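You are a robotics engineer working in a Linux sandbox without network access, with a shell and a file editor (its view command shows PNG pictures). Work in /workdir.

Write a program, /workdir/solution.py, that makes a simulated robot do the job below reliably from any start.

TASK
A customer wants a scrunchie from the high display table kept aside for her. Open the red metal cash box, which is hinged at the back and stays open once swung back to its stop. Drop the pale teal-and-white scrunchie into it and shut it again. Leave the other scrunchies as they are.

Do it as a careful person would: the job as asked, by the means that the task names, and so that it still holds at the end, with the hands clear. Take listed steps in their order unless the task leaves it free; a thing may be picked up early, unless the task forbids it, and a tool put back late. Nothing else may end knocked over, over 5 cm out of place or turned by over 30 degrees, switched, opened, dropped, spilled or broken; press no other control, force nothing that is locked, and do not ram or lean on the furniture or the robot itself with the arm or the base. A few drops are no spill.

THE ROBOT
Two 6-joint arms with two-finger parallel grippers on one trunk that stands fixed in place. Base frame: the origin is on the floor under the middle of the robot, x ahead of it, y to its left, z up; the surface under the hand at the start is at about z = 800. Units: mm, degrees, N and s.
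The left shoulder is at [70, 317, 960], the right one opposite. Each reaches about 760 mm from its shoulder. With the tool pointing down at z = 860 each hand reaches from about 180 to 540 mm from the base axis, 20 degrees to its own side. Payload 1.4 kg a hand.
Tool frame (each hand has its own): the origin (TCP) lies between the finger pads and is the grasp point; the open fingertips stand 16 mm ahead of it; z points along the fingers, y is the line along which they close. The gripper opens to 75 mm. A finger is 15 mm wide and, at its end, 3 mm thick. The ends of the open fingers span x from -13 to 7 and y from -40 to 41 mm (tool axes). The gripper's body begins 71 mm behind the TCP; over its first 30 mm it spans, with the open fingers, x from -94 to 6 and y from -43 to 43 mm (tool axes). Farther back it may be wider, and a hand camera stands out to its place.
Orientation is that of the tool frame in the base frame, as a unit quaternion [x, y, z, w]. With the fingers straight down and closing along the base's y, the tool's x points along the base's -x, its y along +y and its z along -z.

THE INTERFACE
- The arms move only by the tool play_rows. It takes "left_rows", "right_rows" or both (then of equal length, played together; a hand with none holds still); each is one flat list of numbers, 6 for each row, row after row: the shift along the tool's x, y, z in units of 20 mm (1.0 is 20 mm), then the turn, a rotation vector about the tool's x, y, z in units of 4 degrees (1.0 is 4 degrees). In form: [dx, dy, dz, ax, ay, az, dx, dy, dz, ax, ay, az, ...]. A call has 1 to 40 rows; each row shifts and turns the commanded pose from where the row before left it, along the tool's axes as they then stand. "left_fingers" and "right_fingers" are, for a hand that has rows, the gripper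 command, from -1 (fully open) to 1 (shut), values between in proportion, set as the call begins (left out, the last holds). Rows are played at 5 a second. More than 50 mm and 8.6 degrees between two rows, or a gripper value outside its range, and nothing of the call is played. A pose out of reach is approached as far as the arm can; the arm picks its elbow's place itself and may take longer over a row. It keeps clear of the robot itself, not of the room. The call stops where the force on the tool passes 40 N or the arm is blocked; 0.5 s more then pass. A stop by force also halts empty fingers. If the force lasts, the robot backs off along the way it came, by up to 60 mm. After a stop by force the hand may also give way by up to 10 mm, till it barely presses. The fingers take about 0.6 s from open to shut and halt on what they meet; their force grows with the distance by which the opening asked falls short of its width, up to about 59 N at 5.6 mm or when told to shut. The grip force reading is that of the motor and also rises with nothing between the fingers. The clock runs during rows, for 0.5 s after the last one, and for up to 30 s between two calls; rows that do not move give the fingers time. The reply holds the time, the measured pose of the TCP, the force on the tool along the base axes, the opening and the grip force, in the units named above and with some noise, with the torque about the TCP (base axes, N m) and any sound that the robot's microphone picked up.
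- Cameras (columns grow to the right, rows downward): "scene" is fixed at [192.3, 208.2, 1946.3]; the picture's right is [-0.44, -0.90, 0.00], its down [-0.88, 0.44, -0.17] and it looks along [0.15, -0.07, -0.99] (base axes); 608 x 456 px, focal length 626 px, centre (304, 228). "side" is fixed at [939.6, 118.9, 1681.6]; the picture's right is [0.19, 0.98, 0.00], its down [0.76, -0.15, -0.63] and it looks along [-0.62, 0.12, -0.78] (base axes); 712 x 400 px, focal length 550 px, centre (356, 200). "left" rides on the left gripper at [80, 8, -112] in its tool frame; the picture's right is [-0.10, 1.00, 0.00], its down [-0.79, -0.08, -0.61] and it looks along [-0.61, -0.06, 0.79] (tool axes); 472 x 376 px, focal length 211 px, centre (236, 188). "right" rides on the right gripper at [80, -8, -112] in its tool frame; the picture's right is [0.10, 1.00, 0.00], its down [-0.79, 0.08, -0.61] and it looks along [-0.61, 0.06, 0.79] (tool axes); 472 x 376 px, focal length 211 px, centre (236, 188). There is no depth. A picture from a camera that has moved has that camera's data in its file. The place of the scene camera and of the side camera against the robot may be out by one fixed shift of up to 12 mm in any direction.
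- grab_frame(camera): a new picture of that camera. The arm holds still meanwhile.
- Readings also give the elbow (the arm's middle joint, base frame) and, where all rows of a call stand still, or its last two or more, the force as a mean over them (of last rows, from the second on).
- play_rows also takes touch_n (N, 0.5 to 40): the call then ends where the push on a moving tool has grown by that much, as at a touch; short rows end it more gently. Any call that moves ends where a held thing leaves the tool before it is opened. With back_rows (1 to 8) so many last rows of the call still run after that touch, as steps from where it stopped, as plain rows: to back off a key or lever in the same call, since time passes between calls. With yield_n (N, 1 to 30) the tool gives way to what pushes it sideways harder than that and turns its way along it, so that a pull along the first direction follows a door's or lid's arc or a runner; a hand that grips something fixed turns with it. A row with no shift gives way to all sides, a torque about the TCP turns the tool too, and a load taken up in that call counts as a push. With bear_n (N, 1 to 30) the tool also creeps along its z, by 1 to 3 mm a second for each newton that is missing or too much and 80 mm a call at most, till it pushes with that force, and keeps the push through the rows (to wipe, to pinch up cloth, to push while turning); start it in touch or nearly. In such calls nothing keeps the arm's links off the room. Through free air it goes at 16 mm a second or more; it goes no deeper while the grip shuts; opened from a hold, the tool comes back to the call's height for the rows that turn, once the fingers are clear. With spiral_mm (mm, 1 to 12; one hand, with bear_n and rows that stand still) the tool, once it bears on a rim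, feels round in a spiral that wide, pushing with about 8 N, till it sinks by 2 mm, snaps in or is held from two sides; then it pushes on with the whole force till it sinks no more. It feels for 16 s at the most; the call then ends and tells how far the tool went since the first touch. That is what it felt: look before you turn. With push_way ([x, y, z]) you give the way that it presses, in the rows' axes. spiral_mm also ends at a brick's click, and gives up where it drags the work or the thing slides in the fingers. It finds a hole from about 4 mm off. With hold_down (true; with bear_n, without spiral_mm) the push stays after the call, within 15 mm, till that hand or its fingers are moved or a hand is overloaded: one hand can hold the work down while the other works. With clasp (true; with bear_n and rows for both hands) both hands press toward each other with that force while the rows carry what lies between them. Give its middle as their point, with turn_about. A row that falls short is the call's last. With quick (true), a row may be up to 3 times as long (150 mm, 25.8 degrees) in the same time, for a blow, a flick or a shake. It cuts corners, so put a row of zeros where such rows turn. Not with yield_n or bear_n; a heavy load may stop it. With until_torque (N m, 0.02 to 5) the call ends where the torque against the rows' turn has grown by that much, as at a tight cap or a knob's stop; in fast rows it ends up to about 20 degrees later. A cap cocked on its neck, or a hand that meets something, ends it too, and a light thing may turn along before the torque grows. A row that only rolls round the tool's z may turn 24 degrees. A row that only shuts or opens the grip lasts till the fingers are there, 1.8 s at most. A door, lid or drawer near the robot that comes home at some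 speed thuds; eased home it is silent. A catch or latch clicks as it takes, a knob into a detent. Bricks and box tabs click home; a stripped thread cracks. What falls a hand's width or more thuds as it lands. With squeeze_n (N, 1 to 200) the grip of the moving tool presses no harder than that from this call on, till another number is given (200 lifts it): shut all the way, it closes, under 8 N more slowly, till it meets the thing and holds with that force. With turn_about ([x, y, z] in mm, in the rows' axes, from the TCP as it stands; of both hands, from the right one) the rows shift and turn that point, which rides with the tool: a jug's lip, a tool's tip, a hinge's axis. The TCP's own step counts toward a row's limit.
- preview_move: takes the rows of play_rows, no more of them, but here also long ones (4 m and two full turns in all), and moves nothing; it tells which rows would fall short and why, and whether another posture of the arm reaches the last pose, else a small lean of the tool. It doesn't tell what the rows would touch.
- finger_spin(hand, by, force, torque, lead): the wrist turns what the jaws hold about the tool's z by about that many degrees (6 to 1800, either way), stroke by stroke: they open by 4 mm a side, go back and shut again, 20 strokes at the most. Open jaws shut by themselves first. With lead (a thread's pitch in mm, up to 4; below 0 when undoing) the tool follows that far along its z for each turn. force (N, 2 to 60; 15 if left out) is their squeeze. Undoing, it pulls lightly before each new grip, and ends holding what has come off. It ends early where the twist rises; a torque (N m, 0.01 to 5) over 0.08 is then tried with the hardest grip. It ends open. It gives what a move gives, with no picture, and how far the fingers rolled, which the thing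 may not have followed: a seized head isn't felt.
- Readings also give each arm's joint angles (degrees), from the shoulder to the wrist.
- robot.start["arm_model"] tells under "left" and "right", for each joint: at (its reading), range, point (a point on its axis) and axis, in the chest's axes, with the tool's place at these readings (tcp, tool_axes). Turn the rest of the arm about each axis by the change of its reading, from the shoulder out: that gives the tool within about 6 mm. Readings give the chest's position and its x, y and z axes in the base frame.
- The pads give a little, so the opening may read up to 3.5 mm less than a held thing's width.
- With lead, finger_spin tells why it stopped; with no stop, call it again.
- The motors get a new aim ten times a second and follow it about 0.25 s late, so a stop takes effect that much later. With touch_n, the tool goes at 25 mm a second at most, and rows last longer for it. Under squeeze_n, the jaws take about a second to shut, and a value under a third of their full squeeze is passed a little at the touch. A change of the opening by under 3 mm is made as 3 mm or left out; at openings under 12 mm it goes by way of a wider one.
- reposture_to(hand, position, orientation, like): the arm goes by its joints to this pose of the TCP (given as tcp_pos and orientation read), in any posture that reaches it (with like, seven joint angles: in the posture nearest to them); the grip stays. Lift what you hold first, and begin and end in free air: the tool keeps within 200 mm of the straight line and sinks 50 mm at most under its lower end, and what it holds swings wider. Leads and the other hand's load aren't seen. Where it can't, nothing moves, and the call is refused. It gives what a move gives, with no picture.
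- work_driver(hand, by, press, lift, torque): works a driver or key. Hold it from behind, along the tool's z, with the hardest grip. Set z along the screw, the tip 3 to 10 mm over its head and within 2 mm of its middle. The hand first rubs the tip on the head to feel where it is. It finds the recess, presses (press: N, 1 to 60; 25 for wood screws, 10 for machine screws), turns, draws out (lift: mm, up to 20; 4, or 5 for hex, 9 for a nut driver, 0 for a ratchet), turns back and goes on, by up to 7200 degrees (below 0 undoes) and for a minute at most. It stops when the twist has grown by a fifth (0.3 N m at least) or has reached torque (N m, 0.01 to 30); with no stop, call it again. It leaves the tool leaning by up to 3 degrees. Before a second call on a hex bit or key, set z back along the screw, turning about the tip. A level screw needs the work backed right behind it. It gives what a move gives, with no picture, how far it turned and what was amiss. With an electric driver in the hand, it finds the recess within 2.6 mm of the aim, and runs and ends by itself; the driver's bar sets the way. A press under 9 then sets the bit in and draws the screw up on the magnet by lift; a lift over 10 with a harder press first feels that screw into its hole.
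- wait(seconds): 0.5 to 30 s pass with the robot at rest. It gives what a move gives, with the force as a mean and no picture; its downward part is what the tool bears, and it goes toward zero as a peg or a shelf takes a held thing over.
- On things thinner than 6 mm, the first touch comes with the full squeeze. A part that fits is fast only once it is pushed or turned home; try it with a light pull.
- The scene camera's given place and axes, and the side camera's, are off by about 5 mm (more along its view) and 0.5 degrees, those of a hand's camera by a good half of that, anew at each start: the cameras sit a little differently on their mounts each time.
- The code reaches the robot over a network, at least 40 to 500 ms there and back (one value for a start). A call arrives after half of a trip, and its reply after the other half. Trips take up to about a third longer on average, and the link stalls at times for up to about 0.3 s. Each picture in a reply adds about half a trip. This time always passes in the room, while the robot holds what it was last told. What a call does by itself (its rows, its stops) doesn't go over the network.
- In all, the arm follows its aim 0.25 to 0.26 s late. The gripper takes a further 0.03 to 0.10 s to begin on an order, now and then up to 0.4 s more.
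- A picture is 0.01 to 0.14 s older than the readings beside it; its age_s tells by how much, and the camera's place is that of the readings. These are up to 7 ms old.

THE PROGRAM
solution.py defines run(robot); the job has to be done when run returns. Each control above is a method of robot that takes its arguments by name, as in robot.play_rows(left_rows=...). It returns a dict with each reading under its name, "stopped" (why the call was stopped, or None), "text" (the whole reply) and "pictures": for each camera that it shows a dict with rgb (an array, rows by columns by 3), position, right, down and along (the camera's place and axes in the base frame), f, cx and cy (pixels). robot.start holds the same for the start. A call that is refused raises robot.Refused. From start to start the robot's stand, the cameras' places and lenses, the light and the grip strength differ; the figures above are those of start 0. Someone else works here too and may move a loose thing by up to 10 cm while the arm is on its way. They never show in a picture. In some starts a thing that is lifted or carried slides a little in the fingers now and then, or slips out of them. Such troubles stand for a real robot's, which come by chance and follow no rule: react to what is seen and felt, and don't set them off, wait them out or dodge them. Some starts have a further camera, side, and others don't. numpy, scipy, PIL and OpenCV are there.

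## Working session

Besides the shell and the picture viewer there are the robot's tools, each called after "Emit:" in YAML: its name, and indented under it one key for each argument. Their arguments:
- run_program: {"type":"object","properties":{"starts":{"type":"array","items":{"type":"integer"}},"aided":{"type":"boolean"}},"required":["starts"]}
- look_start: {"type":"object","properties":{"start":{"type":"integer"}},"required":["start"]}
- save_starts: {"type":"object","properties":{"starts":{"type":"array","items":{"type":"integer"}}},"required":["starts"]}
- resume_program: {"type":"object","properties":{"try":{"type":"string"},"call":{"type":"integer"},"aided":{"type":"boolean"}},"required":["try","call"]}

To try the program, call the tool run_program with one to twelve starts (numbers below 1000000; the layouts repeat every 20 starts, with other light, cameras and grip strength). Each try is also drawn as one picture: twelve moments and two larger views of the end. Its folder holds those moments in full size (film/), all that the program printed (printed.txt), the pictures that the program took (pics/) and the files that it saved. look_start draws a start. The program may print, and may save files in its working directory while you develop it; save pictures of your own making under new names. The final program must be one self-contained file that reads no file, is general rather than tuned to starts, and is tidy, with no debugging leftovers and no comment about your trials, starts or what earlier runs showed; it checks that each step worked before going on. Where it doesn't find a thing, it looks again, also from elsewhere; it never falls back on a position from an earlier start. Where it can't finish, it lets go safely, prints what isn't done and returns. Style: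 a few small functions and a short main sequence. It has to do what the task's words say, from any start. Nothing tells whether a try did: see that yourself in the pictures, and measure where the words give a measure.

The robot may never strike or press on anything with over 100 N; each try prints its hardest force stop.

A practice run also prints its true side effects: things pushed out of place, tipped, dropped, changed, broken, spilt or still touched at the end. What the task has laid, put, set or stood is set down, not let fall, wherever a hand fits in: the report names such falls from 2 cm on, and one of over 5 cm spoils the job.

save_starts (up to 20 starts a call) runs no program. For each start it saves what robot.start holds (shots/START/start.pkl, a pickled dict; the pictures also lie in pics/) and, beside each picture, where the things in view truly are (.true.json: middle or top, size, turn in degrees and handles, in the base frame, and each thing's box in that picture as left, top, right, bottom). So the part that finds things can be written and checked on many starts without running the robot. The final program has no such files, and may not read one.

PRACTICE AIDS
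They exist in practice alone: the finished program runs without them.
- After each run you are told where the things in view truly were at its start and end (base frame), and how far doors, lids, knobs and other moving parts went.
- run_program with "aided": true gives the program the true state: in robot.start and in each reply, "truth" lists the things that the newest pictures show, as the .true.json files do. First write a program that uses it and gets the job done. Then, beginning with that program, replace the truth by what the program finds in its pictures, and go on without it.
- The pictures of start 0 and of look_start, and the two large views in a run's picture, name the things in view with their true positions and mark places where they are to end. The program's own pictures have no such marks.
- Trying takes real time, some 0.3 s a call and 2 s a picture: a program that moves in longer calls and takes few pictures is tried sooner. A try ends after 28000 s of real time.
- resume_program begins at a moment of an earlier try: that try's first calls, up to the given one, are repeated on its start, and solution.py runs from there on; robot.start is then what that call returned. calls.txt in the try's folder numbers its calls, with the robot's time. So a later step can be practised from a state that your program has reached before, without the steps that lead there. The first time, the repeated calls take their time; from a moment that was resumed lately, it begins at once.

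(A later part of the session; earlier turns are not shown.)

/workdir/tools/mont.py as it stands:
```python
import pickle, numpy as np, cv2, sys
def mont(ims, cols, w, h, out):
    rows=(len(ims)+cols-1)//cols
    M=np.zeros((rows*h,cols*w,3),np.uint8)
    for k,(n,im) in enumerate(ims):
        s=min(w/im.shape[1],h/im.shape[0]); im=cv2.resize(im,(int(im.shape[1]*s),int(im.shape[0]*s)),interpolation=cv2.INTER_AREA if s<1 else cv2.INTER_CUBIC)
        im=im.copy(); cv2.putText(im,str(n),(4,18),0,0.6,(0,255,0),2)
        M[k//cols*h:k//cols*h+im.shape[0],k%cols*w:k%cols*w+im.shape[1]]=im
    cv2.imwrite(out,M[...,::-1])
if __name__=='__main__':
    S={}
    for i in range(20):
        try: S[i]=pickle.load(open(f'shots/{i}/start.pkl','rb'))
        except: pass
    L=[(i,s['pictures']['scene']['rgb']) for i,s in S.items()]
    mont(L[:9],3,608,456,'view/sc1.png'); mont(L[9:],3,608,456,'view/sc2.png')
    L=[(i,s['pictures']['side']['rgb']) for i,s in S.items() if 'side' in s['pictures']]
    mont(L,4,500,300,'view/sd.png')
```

View /workdir/view/sc1.png

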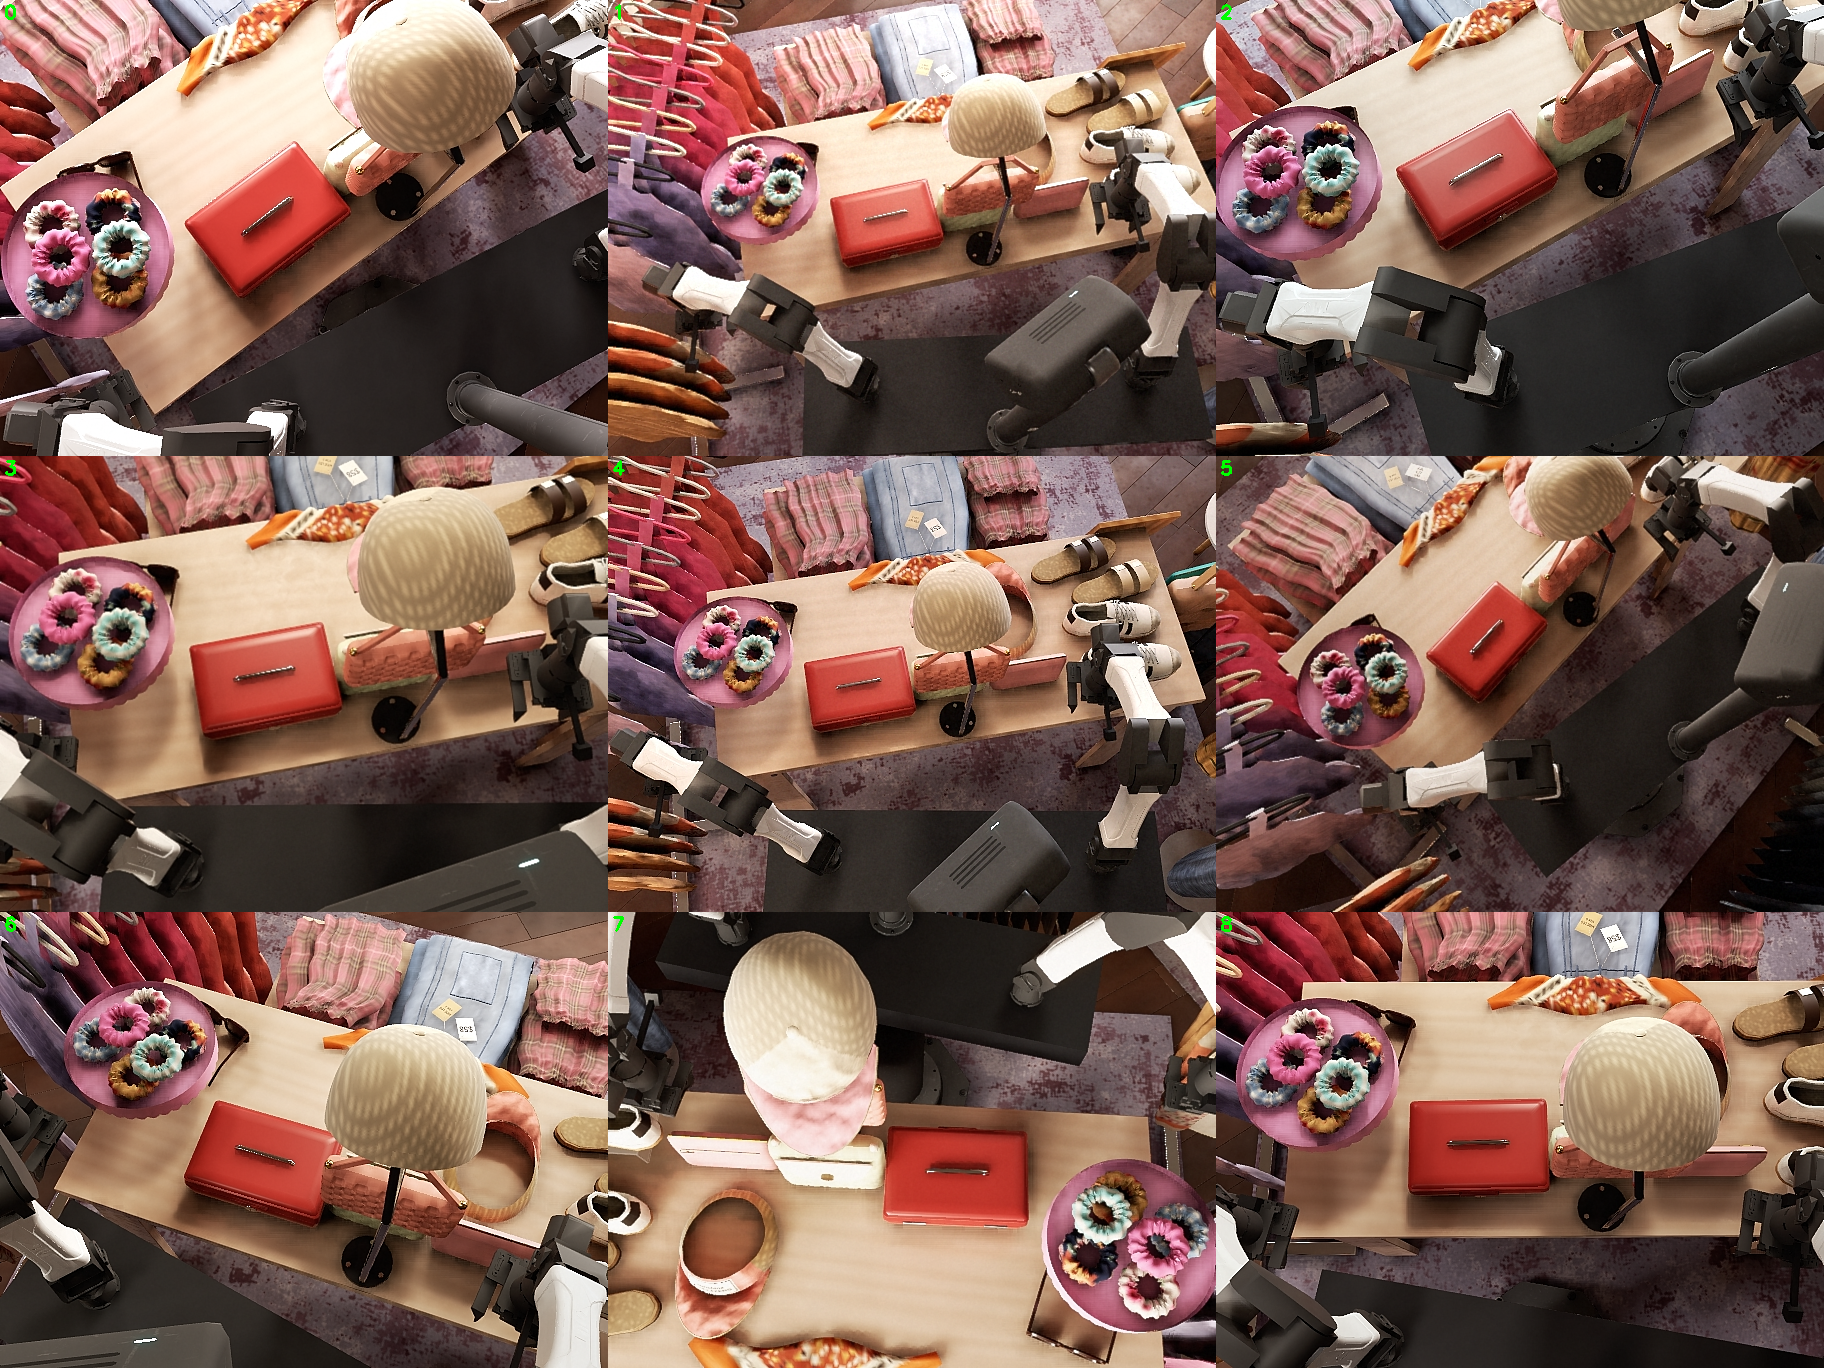

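View /workdir/view/sc2.png

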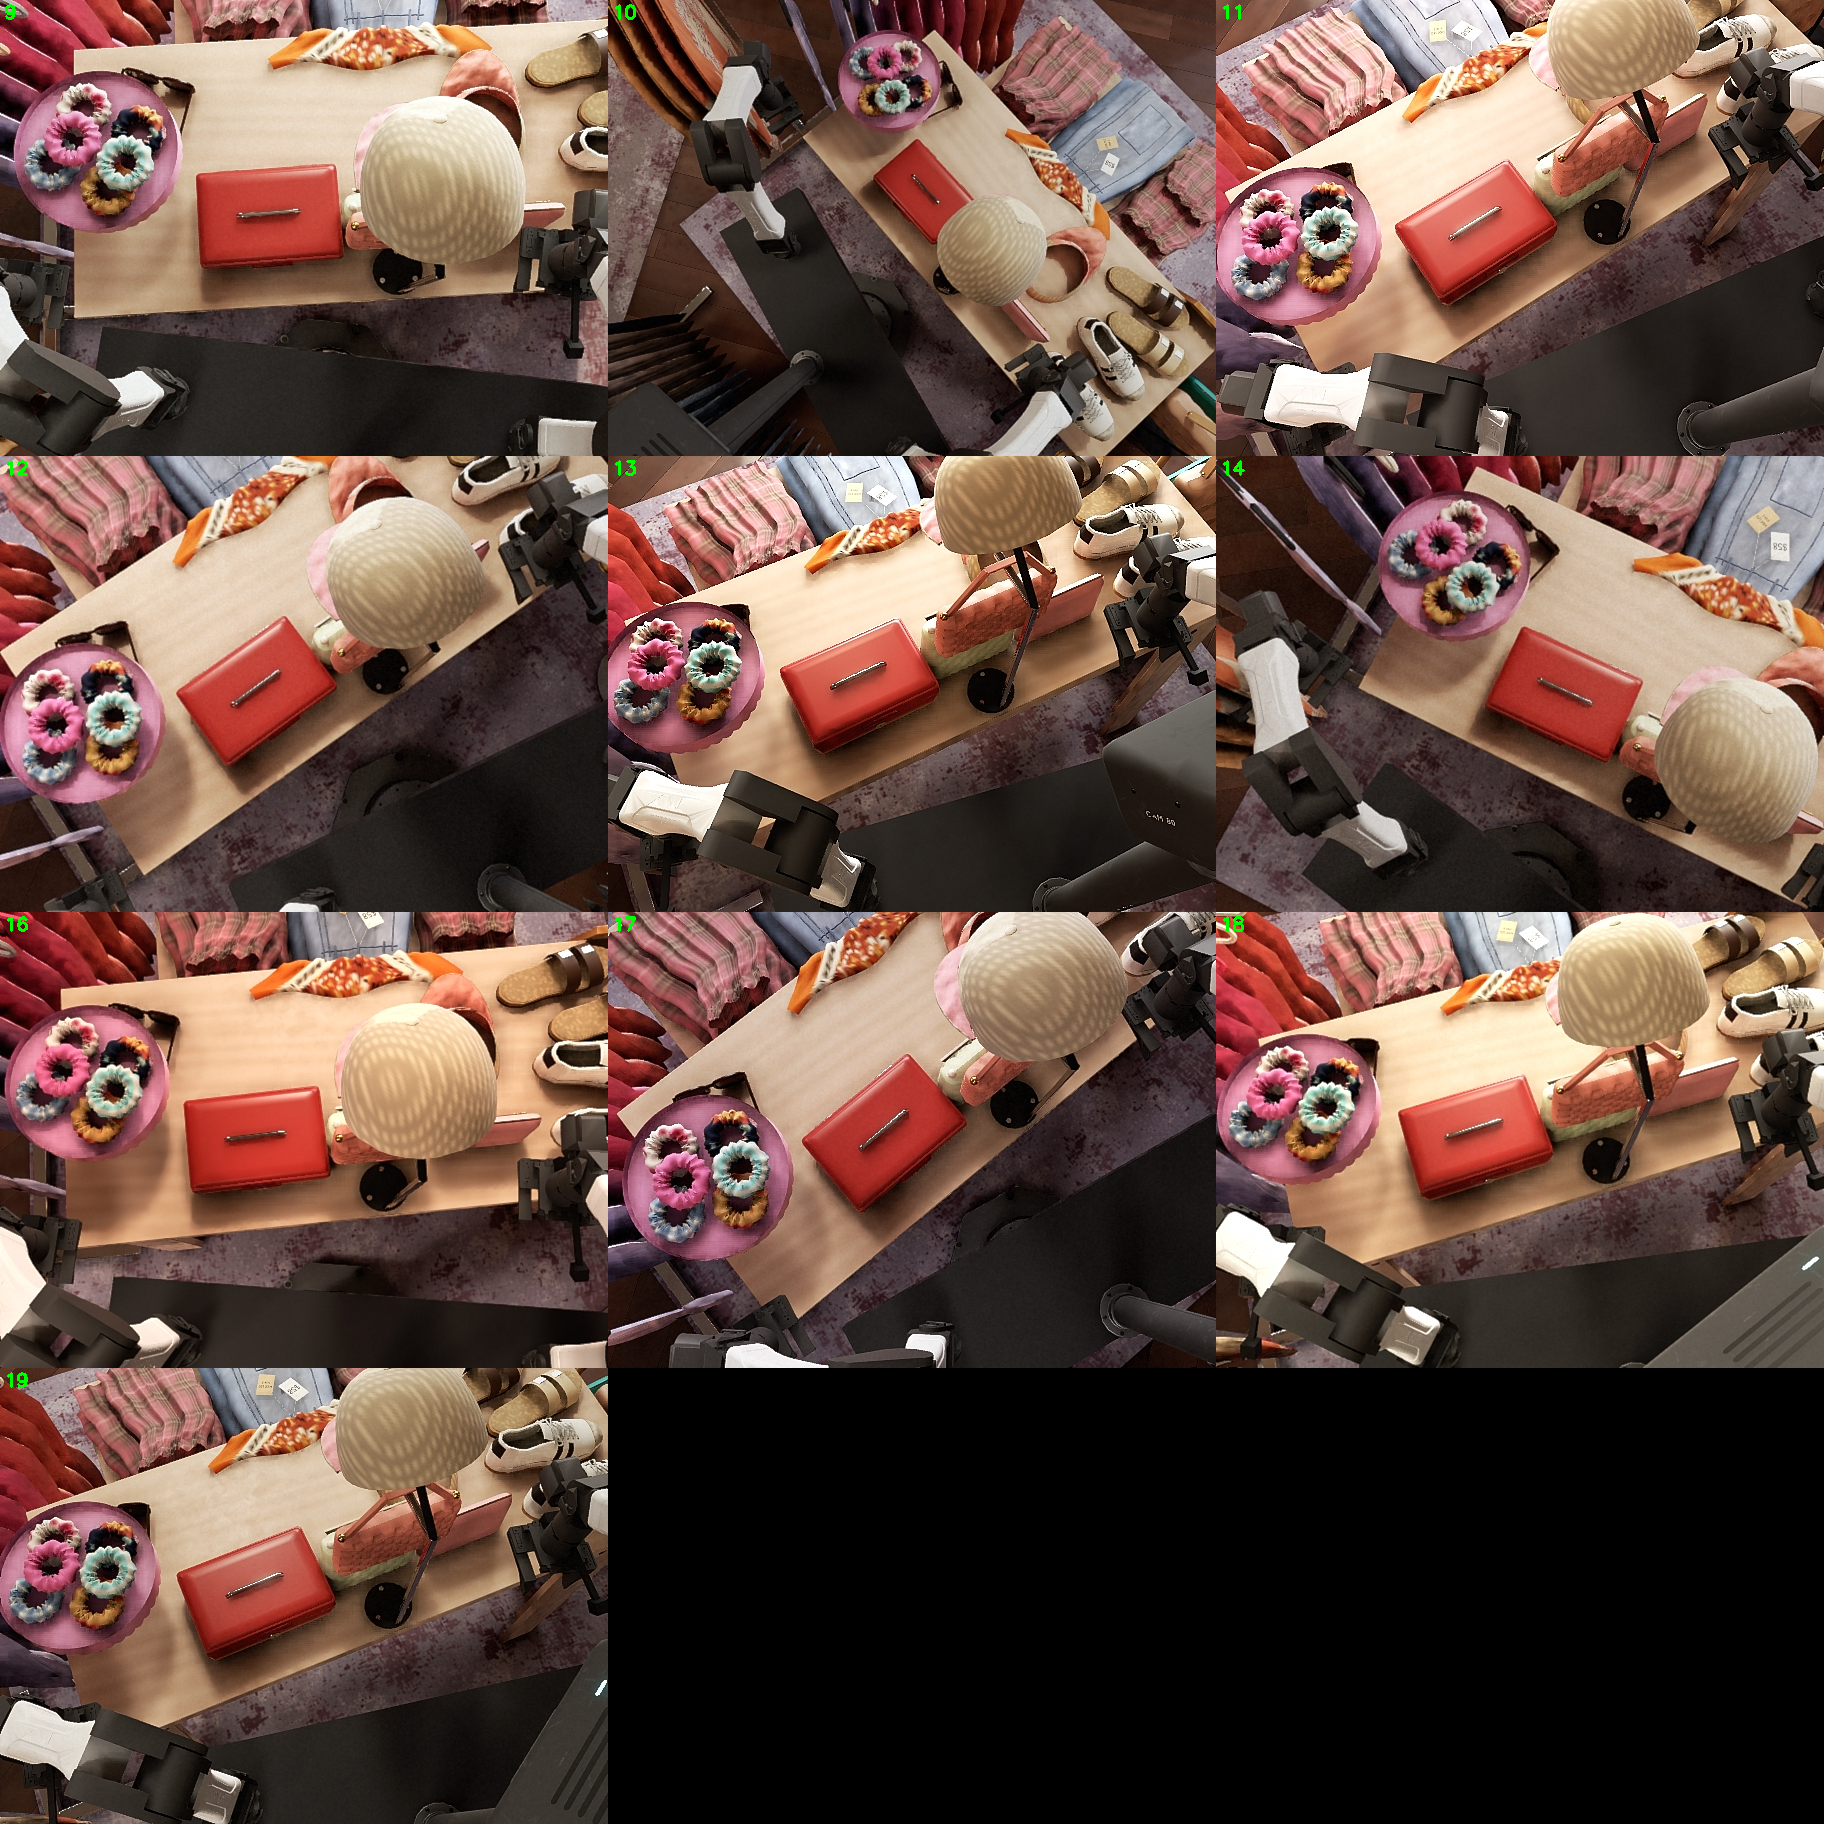

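View /workdir/view/sd.png

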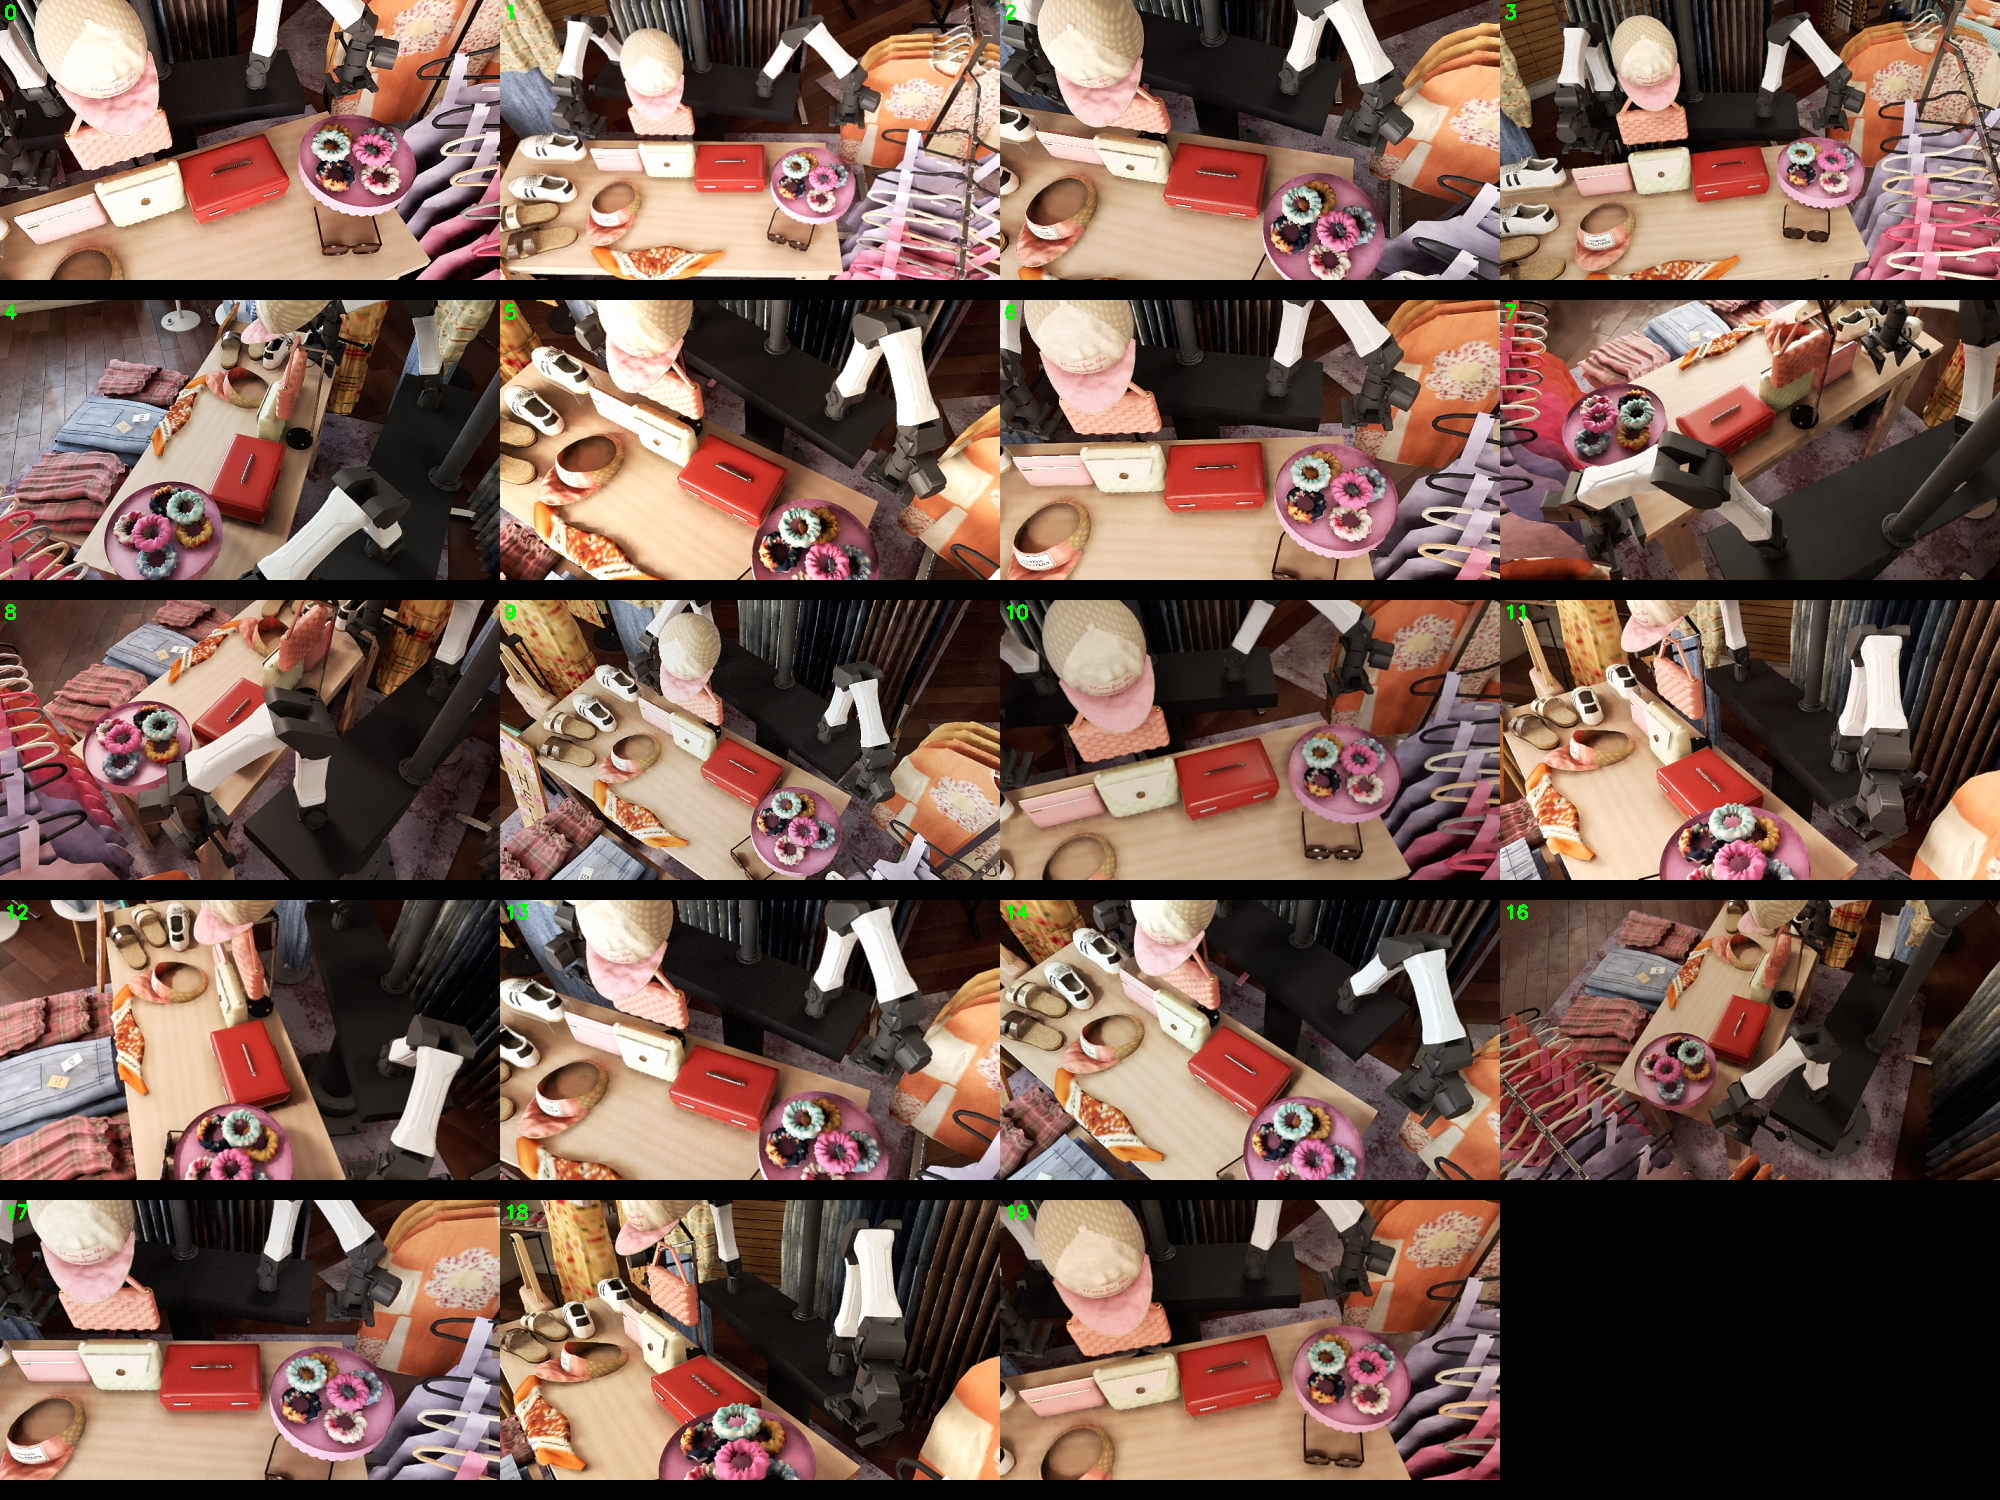

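```bash
cd /workdir; cat > tools/common.py <<'E'
import pickle, json, glob, numpy as np, cv2
def load(i): return pickle.load(open(f'/workdir/shots/{i}/start.pkl','rb'))
def truth(i):
    T={}
    for f in glob.glob(f'/workdir/shots/{i}/pics/*.true.json'):
        for t in json.load(open(f))['things']: T[(t['name'],tuple(t['centre']))]=t
    return list(T.values())
def proj(p,X):
    d=np.asarray(X,float)-np.asarray(p['position']); z=d@np.asarray(p['along'])
    return np.stack([p['cx']+p['f']*(d@np.asarray(p['right']))/z,p['cy']+p['f']*(d@np.asarray(p['down']))/z],-1)
def ray(p,u,v):
    d=np.asarray(p['along'])+np.asarray(p['right'])*(u-p['cx'])/p['f']+np.asarray(p['down'])*(v-p['cy'])/p['f']; return d/np.linalg.norm(d)
def crop(p,X,r=170,size=500):
    u,v=proj(p,X); z=(np.asarray(X)-p['position'])@p['along']; h=r*p['f']/z
    s=size/2/h
    M=np.array([[s,0,size/2-s*u],[0,s,size/2-s*v]])
    return cv2.warpAffine(p['rgb'],M,(size,size),flags=cv2.INTER_CUBIC)
def loadpic(path):
    p=json.load(open(path.replace('.png','.json')))
    for k in('position','right','down','along'): p[k]=np.array(p[k])
    p['rgb']=cv2.imread(path)[...,::-1].copy(); return p
E
cd tools; python3 -c "
from common import *
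from mont import mont
L=[]
for i,c in [(0,'side'),(2,'scene'),(13,'scene'),(7,'side'),(12,'side'),(14,'side'),(4,'side'),(18,'scene'),(17,'side')]:
    s=load(i); b=[t for t in truth(i) if t['name']=='cash box'][0]
    L.append((f'{i}{c}',crop(s['pictures'][c],np.array(b['centre'])+[0,0,20],170,560)))
mont(L,3,560,560,'../view/a.png')
"; grep -l handle ../shots/*/pics/*.true.json | head
```

```text
(no output)
```

View /workdir/view/a.png

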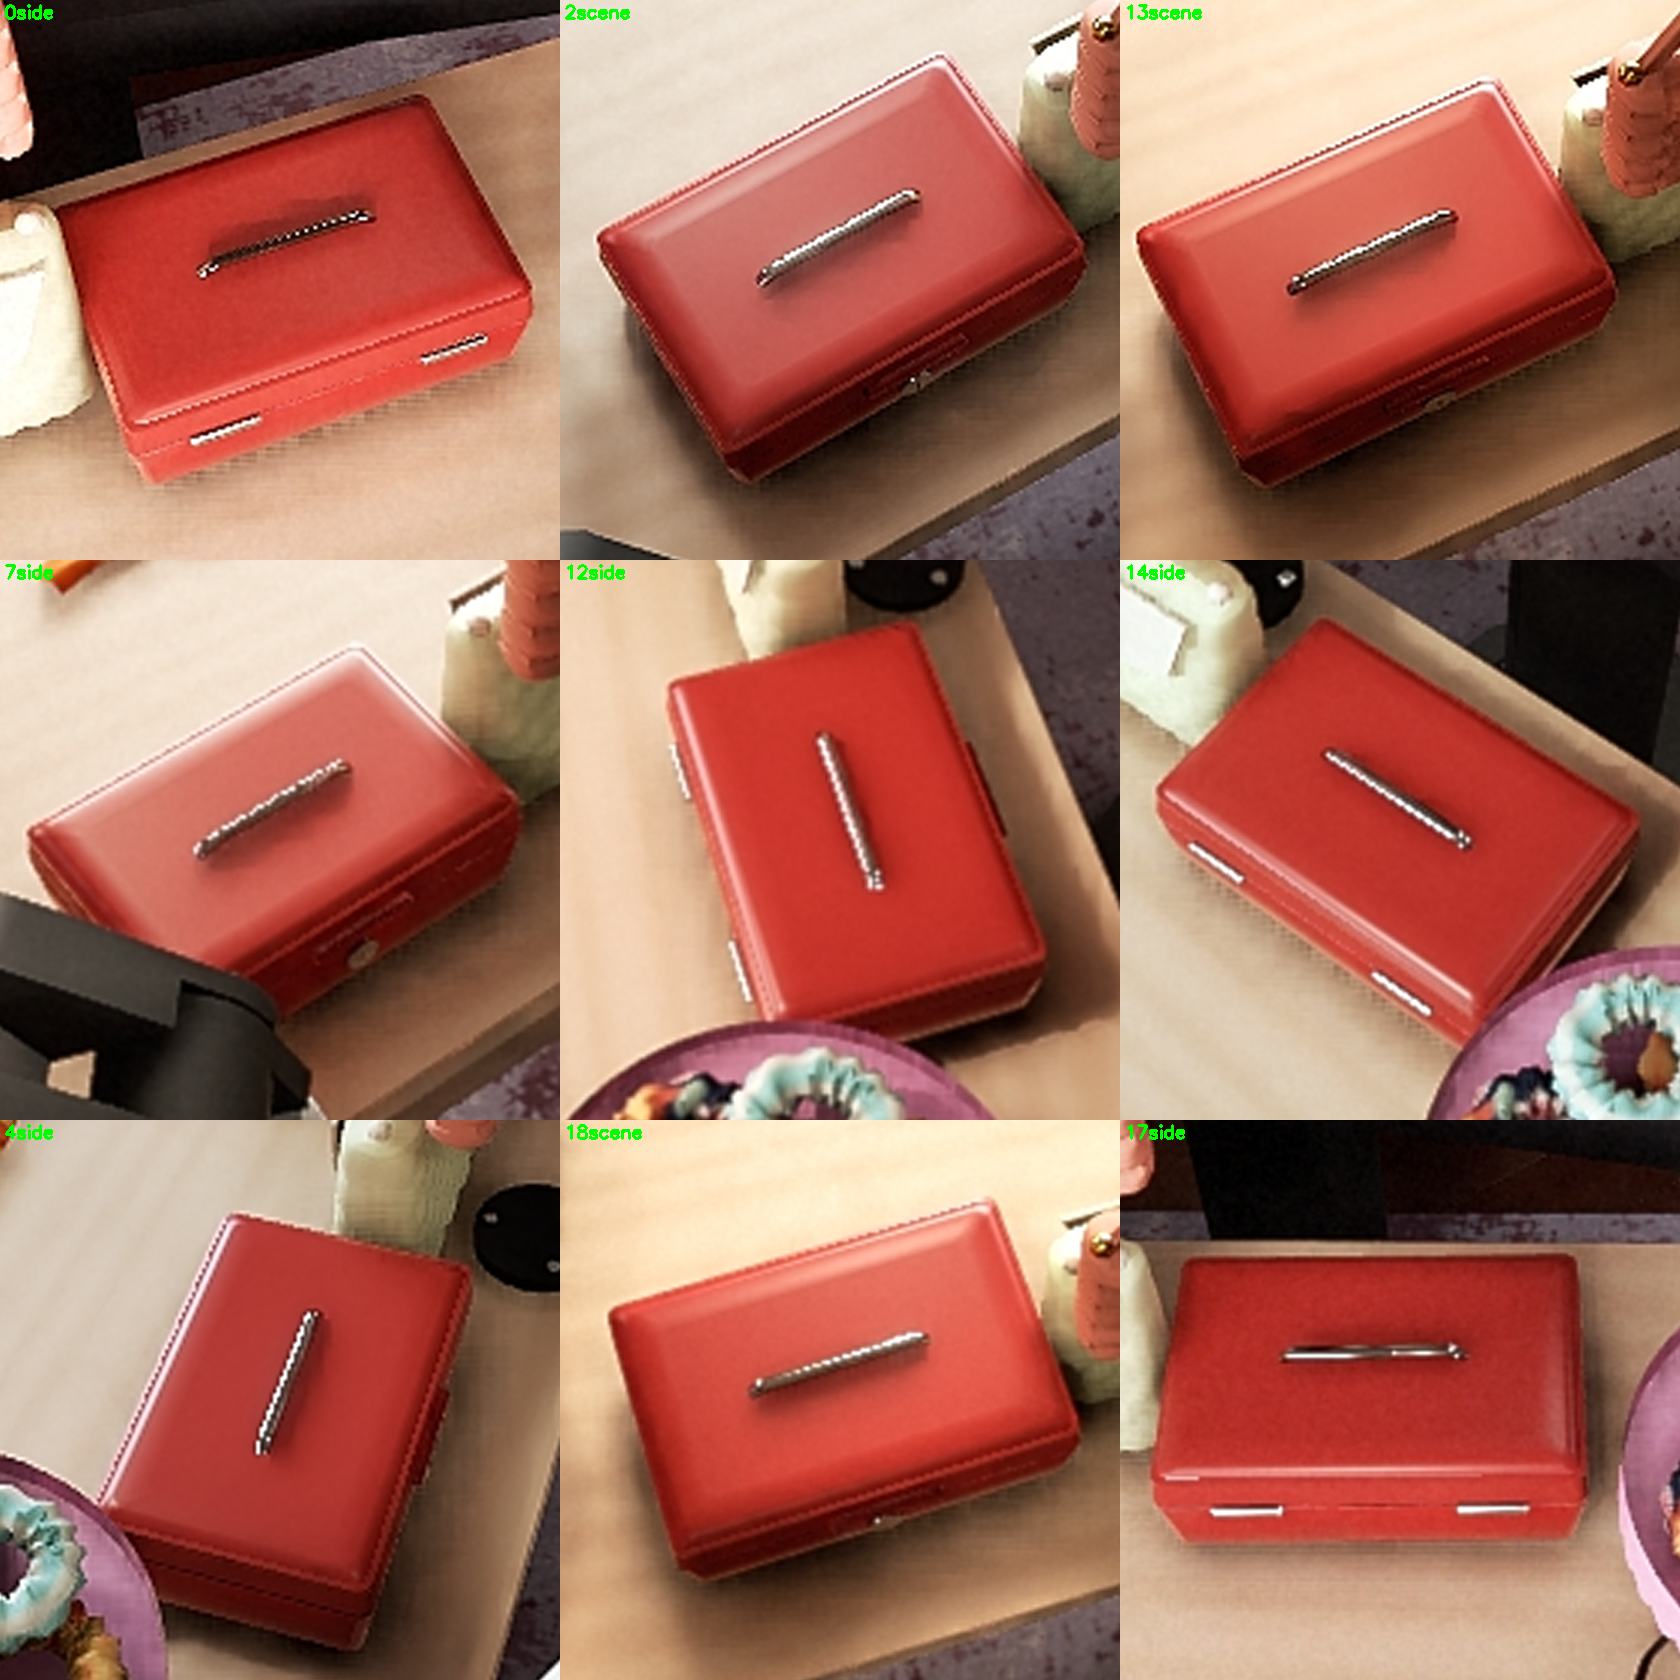

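```bash
cd /workdir; cat > tools/kin.py <<'E'
import numpy as np
from scipy.spatial.transform import Rotation as Rot
from scipy.optimize import least_squares
class Kin:
    def __init__(s,start,hand='left'):
        m=start['arm_model'][hand]; s.idx=[0,1,3,4,5,6]
        s.at=np.array(m['at'])[s.idx]; s.rng=np.array(m['range'])[s.idx]
        s.pt=np.array(m['point'])[s.idx]+start['chest position']; s.ax=np.array(m['axis'])[s.idx]
        s.ax/=np.linalg.norm(s.ax,axis=1)[:,None]
        s.tcp=np.array(m['tcp'])+start['chest position']; s.R=Rot.from_matrix(np.array(m['tool_axes']).T).as_matrix()
    def fk(s,q,full=False):
        R=np.eye(3); t=np.zeros(3); P=[];A=[]
        for a,p,d in zip(s.ax,s.pt,np.radians(np.asarray(q)-s.at)):
            P.append(R@p+t);A.append(R@a)
            r=Rot.from_rotvec(a*d).as_matrix(); t=t+R@(p-r@p); R=R@r
        if full: return R@s.tcp+t,R@s.R,np.array(P),np.array(A)
        return R@s.tcp+t,R@s.R
    def ik(s,p,R,q0=None):
        q0=s.at if q0 is None else q0
        def res(q):
            a,b=s.fk(q); return np.r_[a-p,200*Rot.from_matrix(b@R.T).as_rotvec()]
        r=least_squares(res,np.clip(q0,s.rng[:,0]+1e-3,s.rng[:,1]-1e-3),bounds=(s.rng[:,0],s.rng[:,1]))
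        return r.x,np.linalg.norm(r.fun)
def tool(yaw,pitch,roll):
    """yaw: heading, pitch: below horizontal (90 = down), roll about tool z"""
    R0=np.array([[-1,0,0],[0,1,0],[0,0,-1.]])
    return Rot.from_euler('z',yaw,degrees=True).as_matrix()@Rot.from_euler('y',pitch-90,degrees=True).as_matrix()@R0@Rot.from_euler('z',roll,degrees=True).as_matrix()
E
cd tools; python3 -c "
from common import *
from kin import *
np.set_printoptions(precision=0,suppress=True)
k=Kin(load(0))
print(k.fk(k.at))
d=np.array([np.cos(np.radians(11)),np.sin(np.radians(11)),0])
for c in ([386,172,0],[457,243,0]):
  c=np.array(c,float)
  for name,off,z in (('lip',-90,860),('handle',0,895),('lid45',-40,980),('top',84,1030),('stop',130,1020)):
    for pitch in (30,45,60,75,90,105,120):
      out=[]
      for roll in (0,90,-90):
        q,e=k.ik(c+d*off+[0,0,z],tool(11,pitch,roll),[0,10,110,40,90,roll])
        out.append(str(q) if e<1 else 'X%.0f'%e)
      print(name,pitch,*out)
"

```

```text
(array([160., 537., 887.]), array([[-1., -0.,  0.],
       [-0.,  1.,  0.],
       [-0.,  0., -1.]]))
lip 30 [ 55.  -7. 157.  -4. 142.  48.] [ 64.  11. 149.  -3. 147. -28.] X97
lip 45 [ 47.  -8. 148.  12. 127.  48.] [ 58.   5. 143.  13. 131. -28.] X134
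lip 60 [ 39.  -4. 138.  25. 112.  45.] [ 51.   4. 136.  25. 116. -31.] X161
lip 75 [ 32.   5. 127.  37. 100.  42.] [ 44.   8. 127.  37. 102. -36.] X179
lip 90 [ 26.  15. 116.  49.  90.  37.] [ 37.  14. 117.  49.  90. -42.] X201
lip 105 [ 22.  27. 104.  62.  82.  32.] [ 32.  24. 105.  62.  80. -48.] X225
lip 120 [19. 39. 92. 75. 76. 26.] [ 28.  35.  93.  76.  72. -55.] X248
handle 30 [ 36.  -4. 146. -12. 130.  28.] [ 46.   9. 144. -16. 136. -53.] X133
handle 45 [ 31.  -1. 133.  11. 118.  32.] [ 42.   6. 133.   9. 124. -47.] X175
handle 60 [ 26.   6. 120.  30. 107.  33.] [ 37.   9. 121.  28. 112. -47.] X217
handle 75 [ 22.  16. 105.  46.  98.  32.] [ 32.  16. 108.  45. 100. -48.] X255
handle 90 [18. 28. 89. 63. 90. 29.] [ 27.  25.  93.  62.  90. -52.] X268
handle 105 [15. 41. 72. 80. 83. 25.] [ 23.  37.  77.  79.  82. -57.] X292
handle 120 X21 X19 X316
lid45 30 [ 44. -19. 136.  19. 135.  35.] [ 53.  -9. 135.  16. 141. -44.] X119
lid45 45 [ 37. -13. 123.  36. 122.  38.] [ 48.  -6. 124.  36. 127. -40.] X160
lid45 60 [ 31.  -4. 110.  51. 109.  38.] [ 42.  -1. 112.  50. 114. -41.] X198
lid45 75 [25.  6. 97. 65. 99. 35.] [ 37.   6.  99.  64. 101. -43.] X226
lid45 90 [21. 18. 84. 78. 90. 32.] [ 31.  16.  86.  78.  90. -48.] X249
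lid45 105 X11 X10 X270
lid45 120 X45 X46 X289
top 30 [ 25.  -3. 113.  15. 121.  20.] [ 34.   2. 116.  11. 127. -64.] X180
top 45 [ 22.   6.  95.  39. 112.  24.] [ 31.   7. 100.  36. 118. -58.] X215
top 60 [ 18.  18.  73.  61. 104.  26.] [ 27.  17.  81.  58. 108. -56.] X255
top 75 [15. 36. 45. 86. 97. 26.] [ 24.  30.  57.  81.  98. -56.] X297
top 90 X35 X28 X333
top 105 X73 X67 X363
top 120 X111 X107 X304
stop 30 [ 21.   6. 107.  11. 117.  17.] [ 28.  10. 111.   6. 123. -68.] X198
stop 45 [ 18.  15.  87.  37. 110.  21.] [ 26.  15.  93.  33. 115. -62.] X231
stop 60 [ 15.  28.  62.  62. 103.  23.] [ 23.  25.  72.  58. 106. -60.] X270
stop 75 X9 [ 20.  43.  38.  86.  98. -60.] X311
stop 90 X47 X37 X351
stop 105 X86 X77 X382
stop 120 X124 X117 X307
lip 30 [ 27.  -5. 161. -29. 122.  22.] [ 40.  10. 159. -36. 132. -59.] X138
lip 45 [ 22.  -5. 147.  -2. 113.  25.] [ 35.   3. 148.  -6. 120. -54.] X178
lip 60 [ 17.   2. 133.  18. 104.  25.] [ 30.   4. 137.  16. 109. -53.] X197
lip 75 [ 14.  12. 119.  36.  96.  24.] [ 25.  11. 123.  34.  99. -55.] X218
lip 90 [ 11.  24. 104.  53.  90.  22.] [ 20.  20. 109.  51.  90. -59.] X243
lip 105 [ 8. 37. 87. 70. 85. 19.] [ 17.  31.  94.  68.  83. -63.] X270
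lip 120 [ 7. 51. 70. 87. 81. 16.] [ 14.  45.  77.  86.  78. -68.] X297
handle 30 [ 16.   4. 141. -22. 113.  14.] [ 26.  12. 143. -29. 121. -69.] X173
handle 45 [ 13.   7. 126.   5. 107.  18.] [ 23.  10. 131.  -0. 113. -65.] X205
handle 60 [ 11.  15. 110.  27. 101.  19.] [ 20.  14. 116.  24. 105. -63.] X243
handle 75 [ 8. 26. 91. 49. 95. 19.] [ 17.  23.  99.  45.  97. -63.] X285
handle 90 [ 6. 41. 69. 71. 90. 17.] [ 14.  34.  79.  67.  90. -65.] X329
handle 105 X12 X3 X343
handle 120 X52 X45 X370
lid45 30 [ 20. -15. 136.   4. 117.  17.] [ 31.  -9. 139.  -2. 125. -66.] X161
lid45 45 [ 17.  -7. 120.  26. 109.  20.] [ 27.  -6. 125.  23. 116. -61.] X197
lid45 60 [ 13.   3. 103.  46. 102.  21.] [ 24.   2. 109.  43. 106. -59.] X239
lid45 75 [10. 16. 85. 65. 95. 21.] [ 20.  12.  93.  62.  98. -60.] X280
lid45 90 [ 8. 31. 65. 84. 90. 19.] [ 16.  25.  74.  81.  90. -63.] X300
lid45 105 X31 X26 X324
lid45 120 X71 X67 X346
top 30 [ 10.   7. 104.  11. 108.  11.] [ 18.   8. 111.   4. 115. -75.] X225
top 45 [  8.  17.  82.  37. 104.  14.] [ 16.  15.  92.  32. 109. -70.] X255
top 60 [ 7. 33. 53. 66. 99. 15.] [ 14.  26.  68.  58. 102. -68.] X290
top 75 X19 X4 X330
top 90 X59 X45 X371
top 105 X100 X87 X407
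top 120 X140 X129 X320
stop 30 [  8.  17.  95.  10. 106.  10.] [ 15.  18. 102.   3. 112. -76.] X244
stop 45 [  6.  27.  70.  39. 102.  12.] [ 13.  24.  82.  32. 107. -72.] X272
stop 60 [ 5. 54. 18. 79. 98. 14.] [ 11.  37.  53.  62. 101. -70.] X306
stop 75 X38 X19 X344
stop 90 X77 X59 X384
stop 105 X116 X100 X423
stop 120 X156 X142 X321
```

```bash
cd /workdir; cat > lib0.py <<'E'
import numpy as np, pickle, time
from scipy.spatial.transform import Rotation as Rot, Slerp
np.set_printoptions(precision=1,suppress=True,linewidth=200)
def tool(yaw,pitch,roll):
    R0=np.array([[-1,0,0],[0,1,0],[0,0,-1.]])
    return Rot.from_euler('z',yaw,degrees=True).as_matrix()@Rot.from_euler('y',pitch-90,degrees=True).as_matrix()@R0@Rot.from_euler('z',roll,degrees=True).as_matrix()
class Arm:
    def __init__(s,robot):
        s.r=robot; s.last=robot.start; s.p,s.R=s.meas(); s.log=[]
    def meas(s):
        return np.array(s.last['left_tcp_pos'],float),Rot.from_quat(s.last['left_orientation']).as_matrix()
    def path(s,poses,step=30,turn=6,still=0,**kw):
        rows=[];p,R=s.p,s.R
        for P,Q in poses:
            P=np.array(P,float); rv=Rot.from_matrix(R.T@Q).as_rotvec()
            n=max(1,int(np.ceil(max(np.linalg.norm(P-p)/step,np.degrees(np.linalg.norm(rv))/turn))))
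            dp=(P-p)/n; dR=Rot.from_rotvec(rv/n).as_matrix()
            for i in range(n):
                rows.append(np.r_[R.T@dp/20,np.degrees(rv)/n/4]); R=R@dR
            p=P
        rows+=[np.zeros(6)]*still
        for i in range(0,len(rows),40):
            s.last=s.r.play_rows(left_rows=[float(x) for x in np.ravel(rows[i:i+40])],**kw)
            if s.last['stopped']: break
        s.p,s.R=p,R
        m,M=s.meas()
        print('t',s.last['time'],'cmd',p,'err',m-p,np.degrees(Rot.from_matrix(M@R.T).as_rotvec()),'F',s.last['left_ft_force'],'w',s.last['left_width'],s.last['left_finger_force'],'stop',s.last['stopped'],list(s.last.get('pictures',{})))
        if s.last['stopped']: print(s.last['text']); s.p,s.R=m,M
        s.log.append(s.last)
        return s.last
    def go(s,p,R=None,**kw): return s.path([(p,s.R if R is None else R)],**kw)
    def pic(s,c='left'):
        r=s.r.grab_frame(camera=c); s.log.append(r); return r
    def save(s): pickle.dump([s.r.start]+s.log,open('log.pkl','wb'))
E
cat > body.py <<'E'
def run(robot):
    print(robot.start['truth'])
    a=Arm(robot)
    T=robot.start['truth']
    b=[t for t in T if t['name']=='cash box'][0]
    c=np.array(b['centre']);c[2]=0
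    d=np.array([np.cos(np.radians(11)),np.sin(np.radians(11)),0]); l=np.array([-d[1],d[0],0])
    r=a.go(a.p+[0,0,0],still=2); print(r['text']); print(r.keys())
    a.go(a.p+[0,0,0],still=2)
    a.go([210,470,1050],tool(10,80,0))
    a.go(c-d*90+l*40+[0,0,1050],tool(11,80,0),still=2); r=a.pic(); print(r['text'],r.keys())
    a.go(c-d*110+[0,0,960],tool(11,80,0),still=2); a.pic()
    a.go(c-d*120+[0,0,920],tool(11,80,0),still=2); a.pic()
    a.go(c-d*120+[0,0,930],tool(11,60,45),still=2); a.pic()
    a.go(c-d*130+[0,0,900],tool(11,50,90),still=2); a.pic(); a.pic('scene');a.pic('side')
    a.go(c-d*120+[0,0,880],tool(11,50,90),still=4,left_fingers=1); a.pic(); a.pic('scene');a.pic('side')
    a.go(c-d*130+[0,0,950],tool(11,50,90),still=4,left_fingers=-1)
    a.go(c+[0,0,950],tool(11,80,90),still=4); a.pic(); a.pic('scene');a.pic('side')
    a.save()
E
cat lib0.py body.py > solution.py
```

```text
(no output)
```

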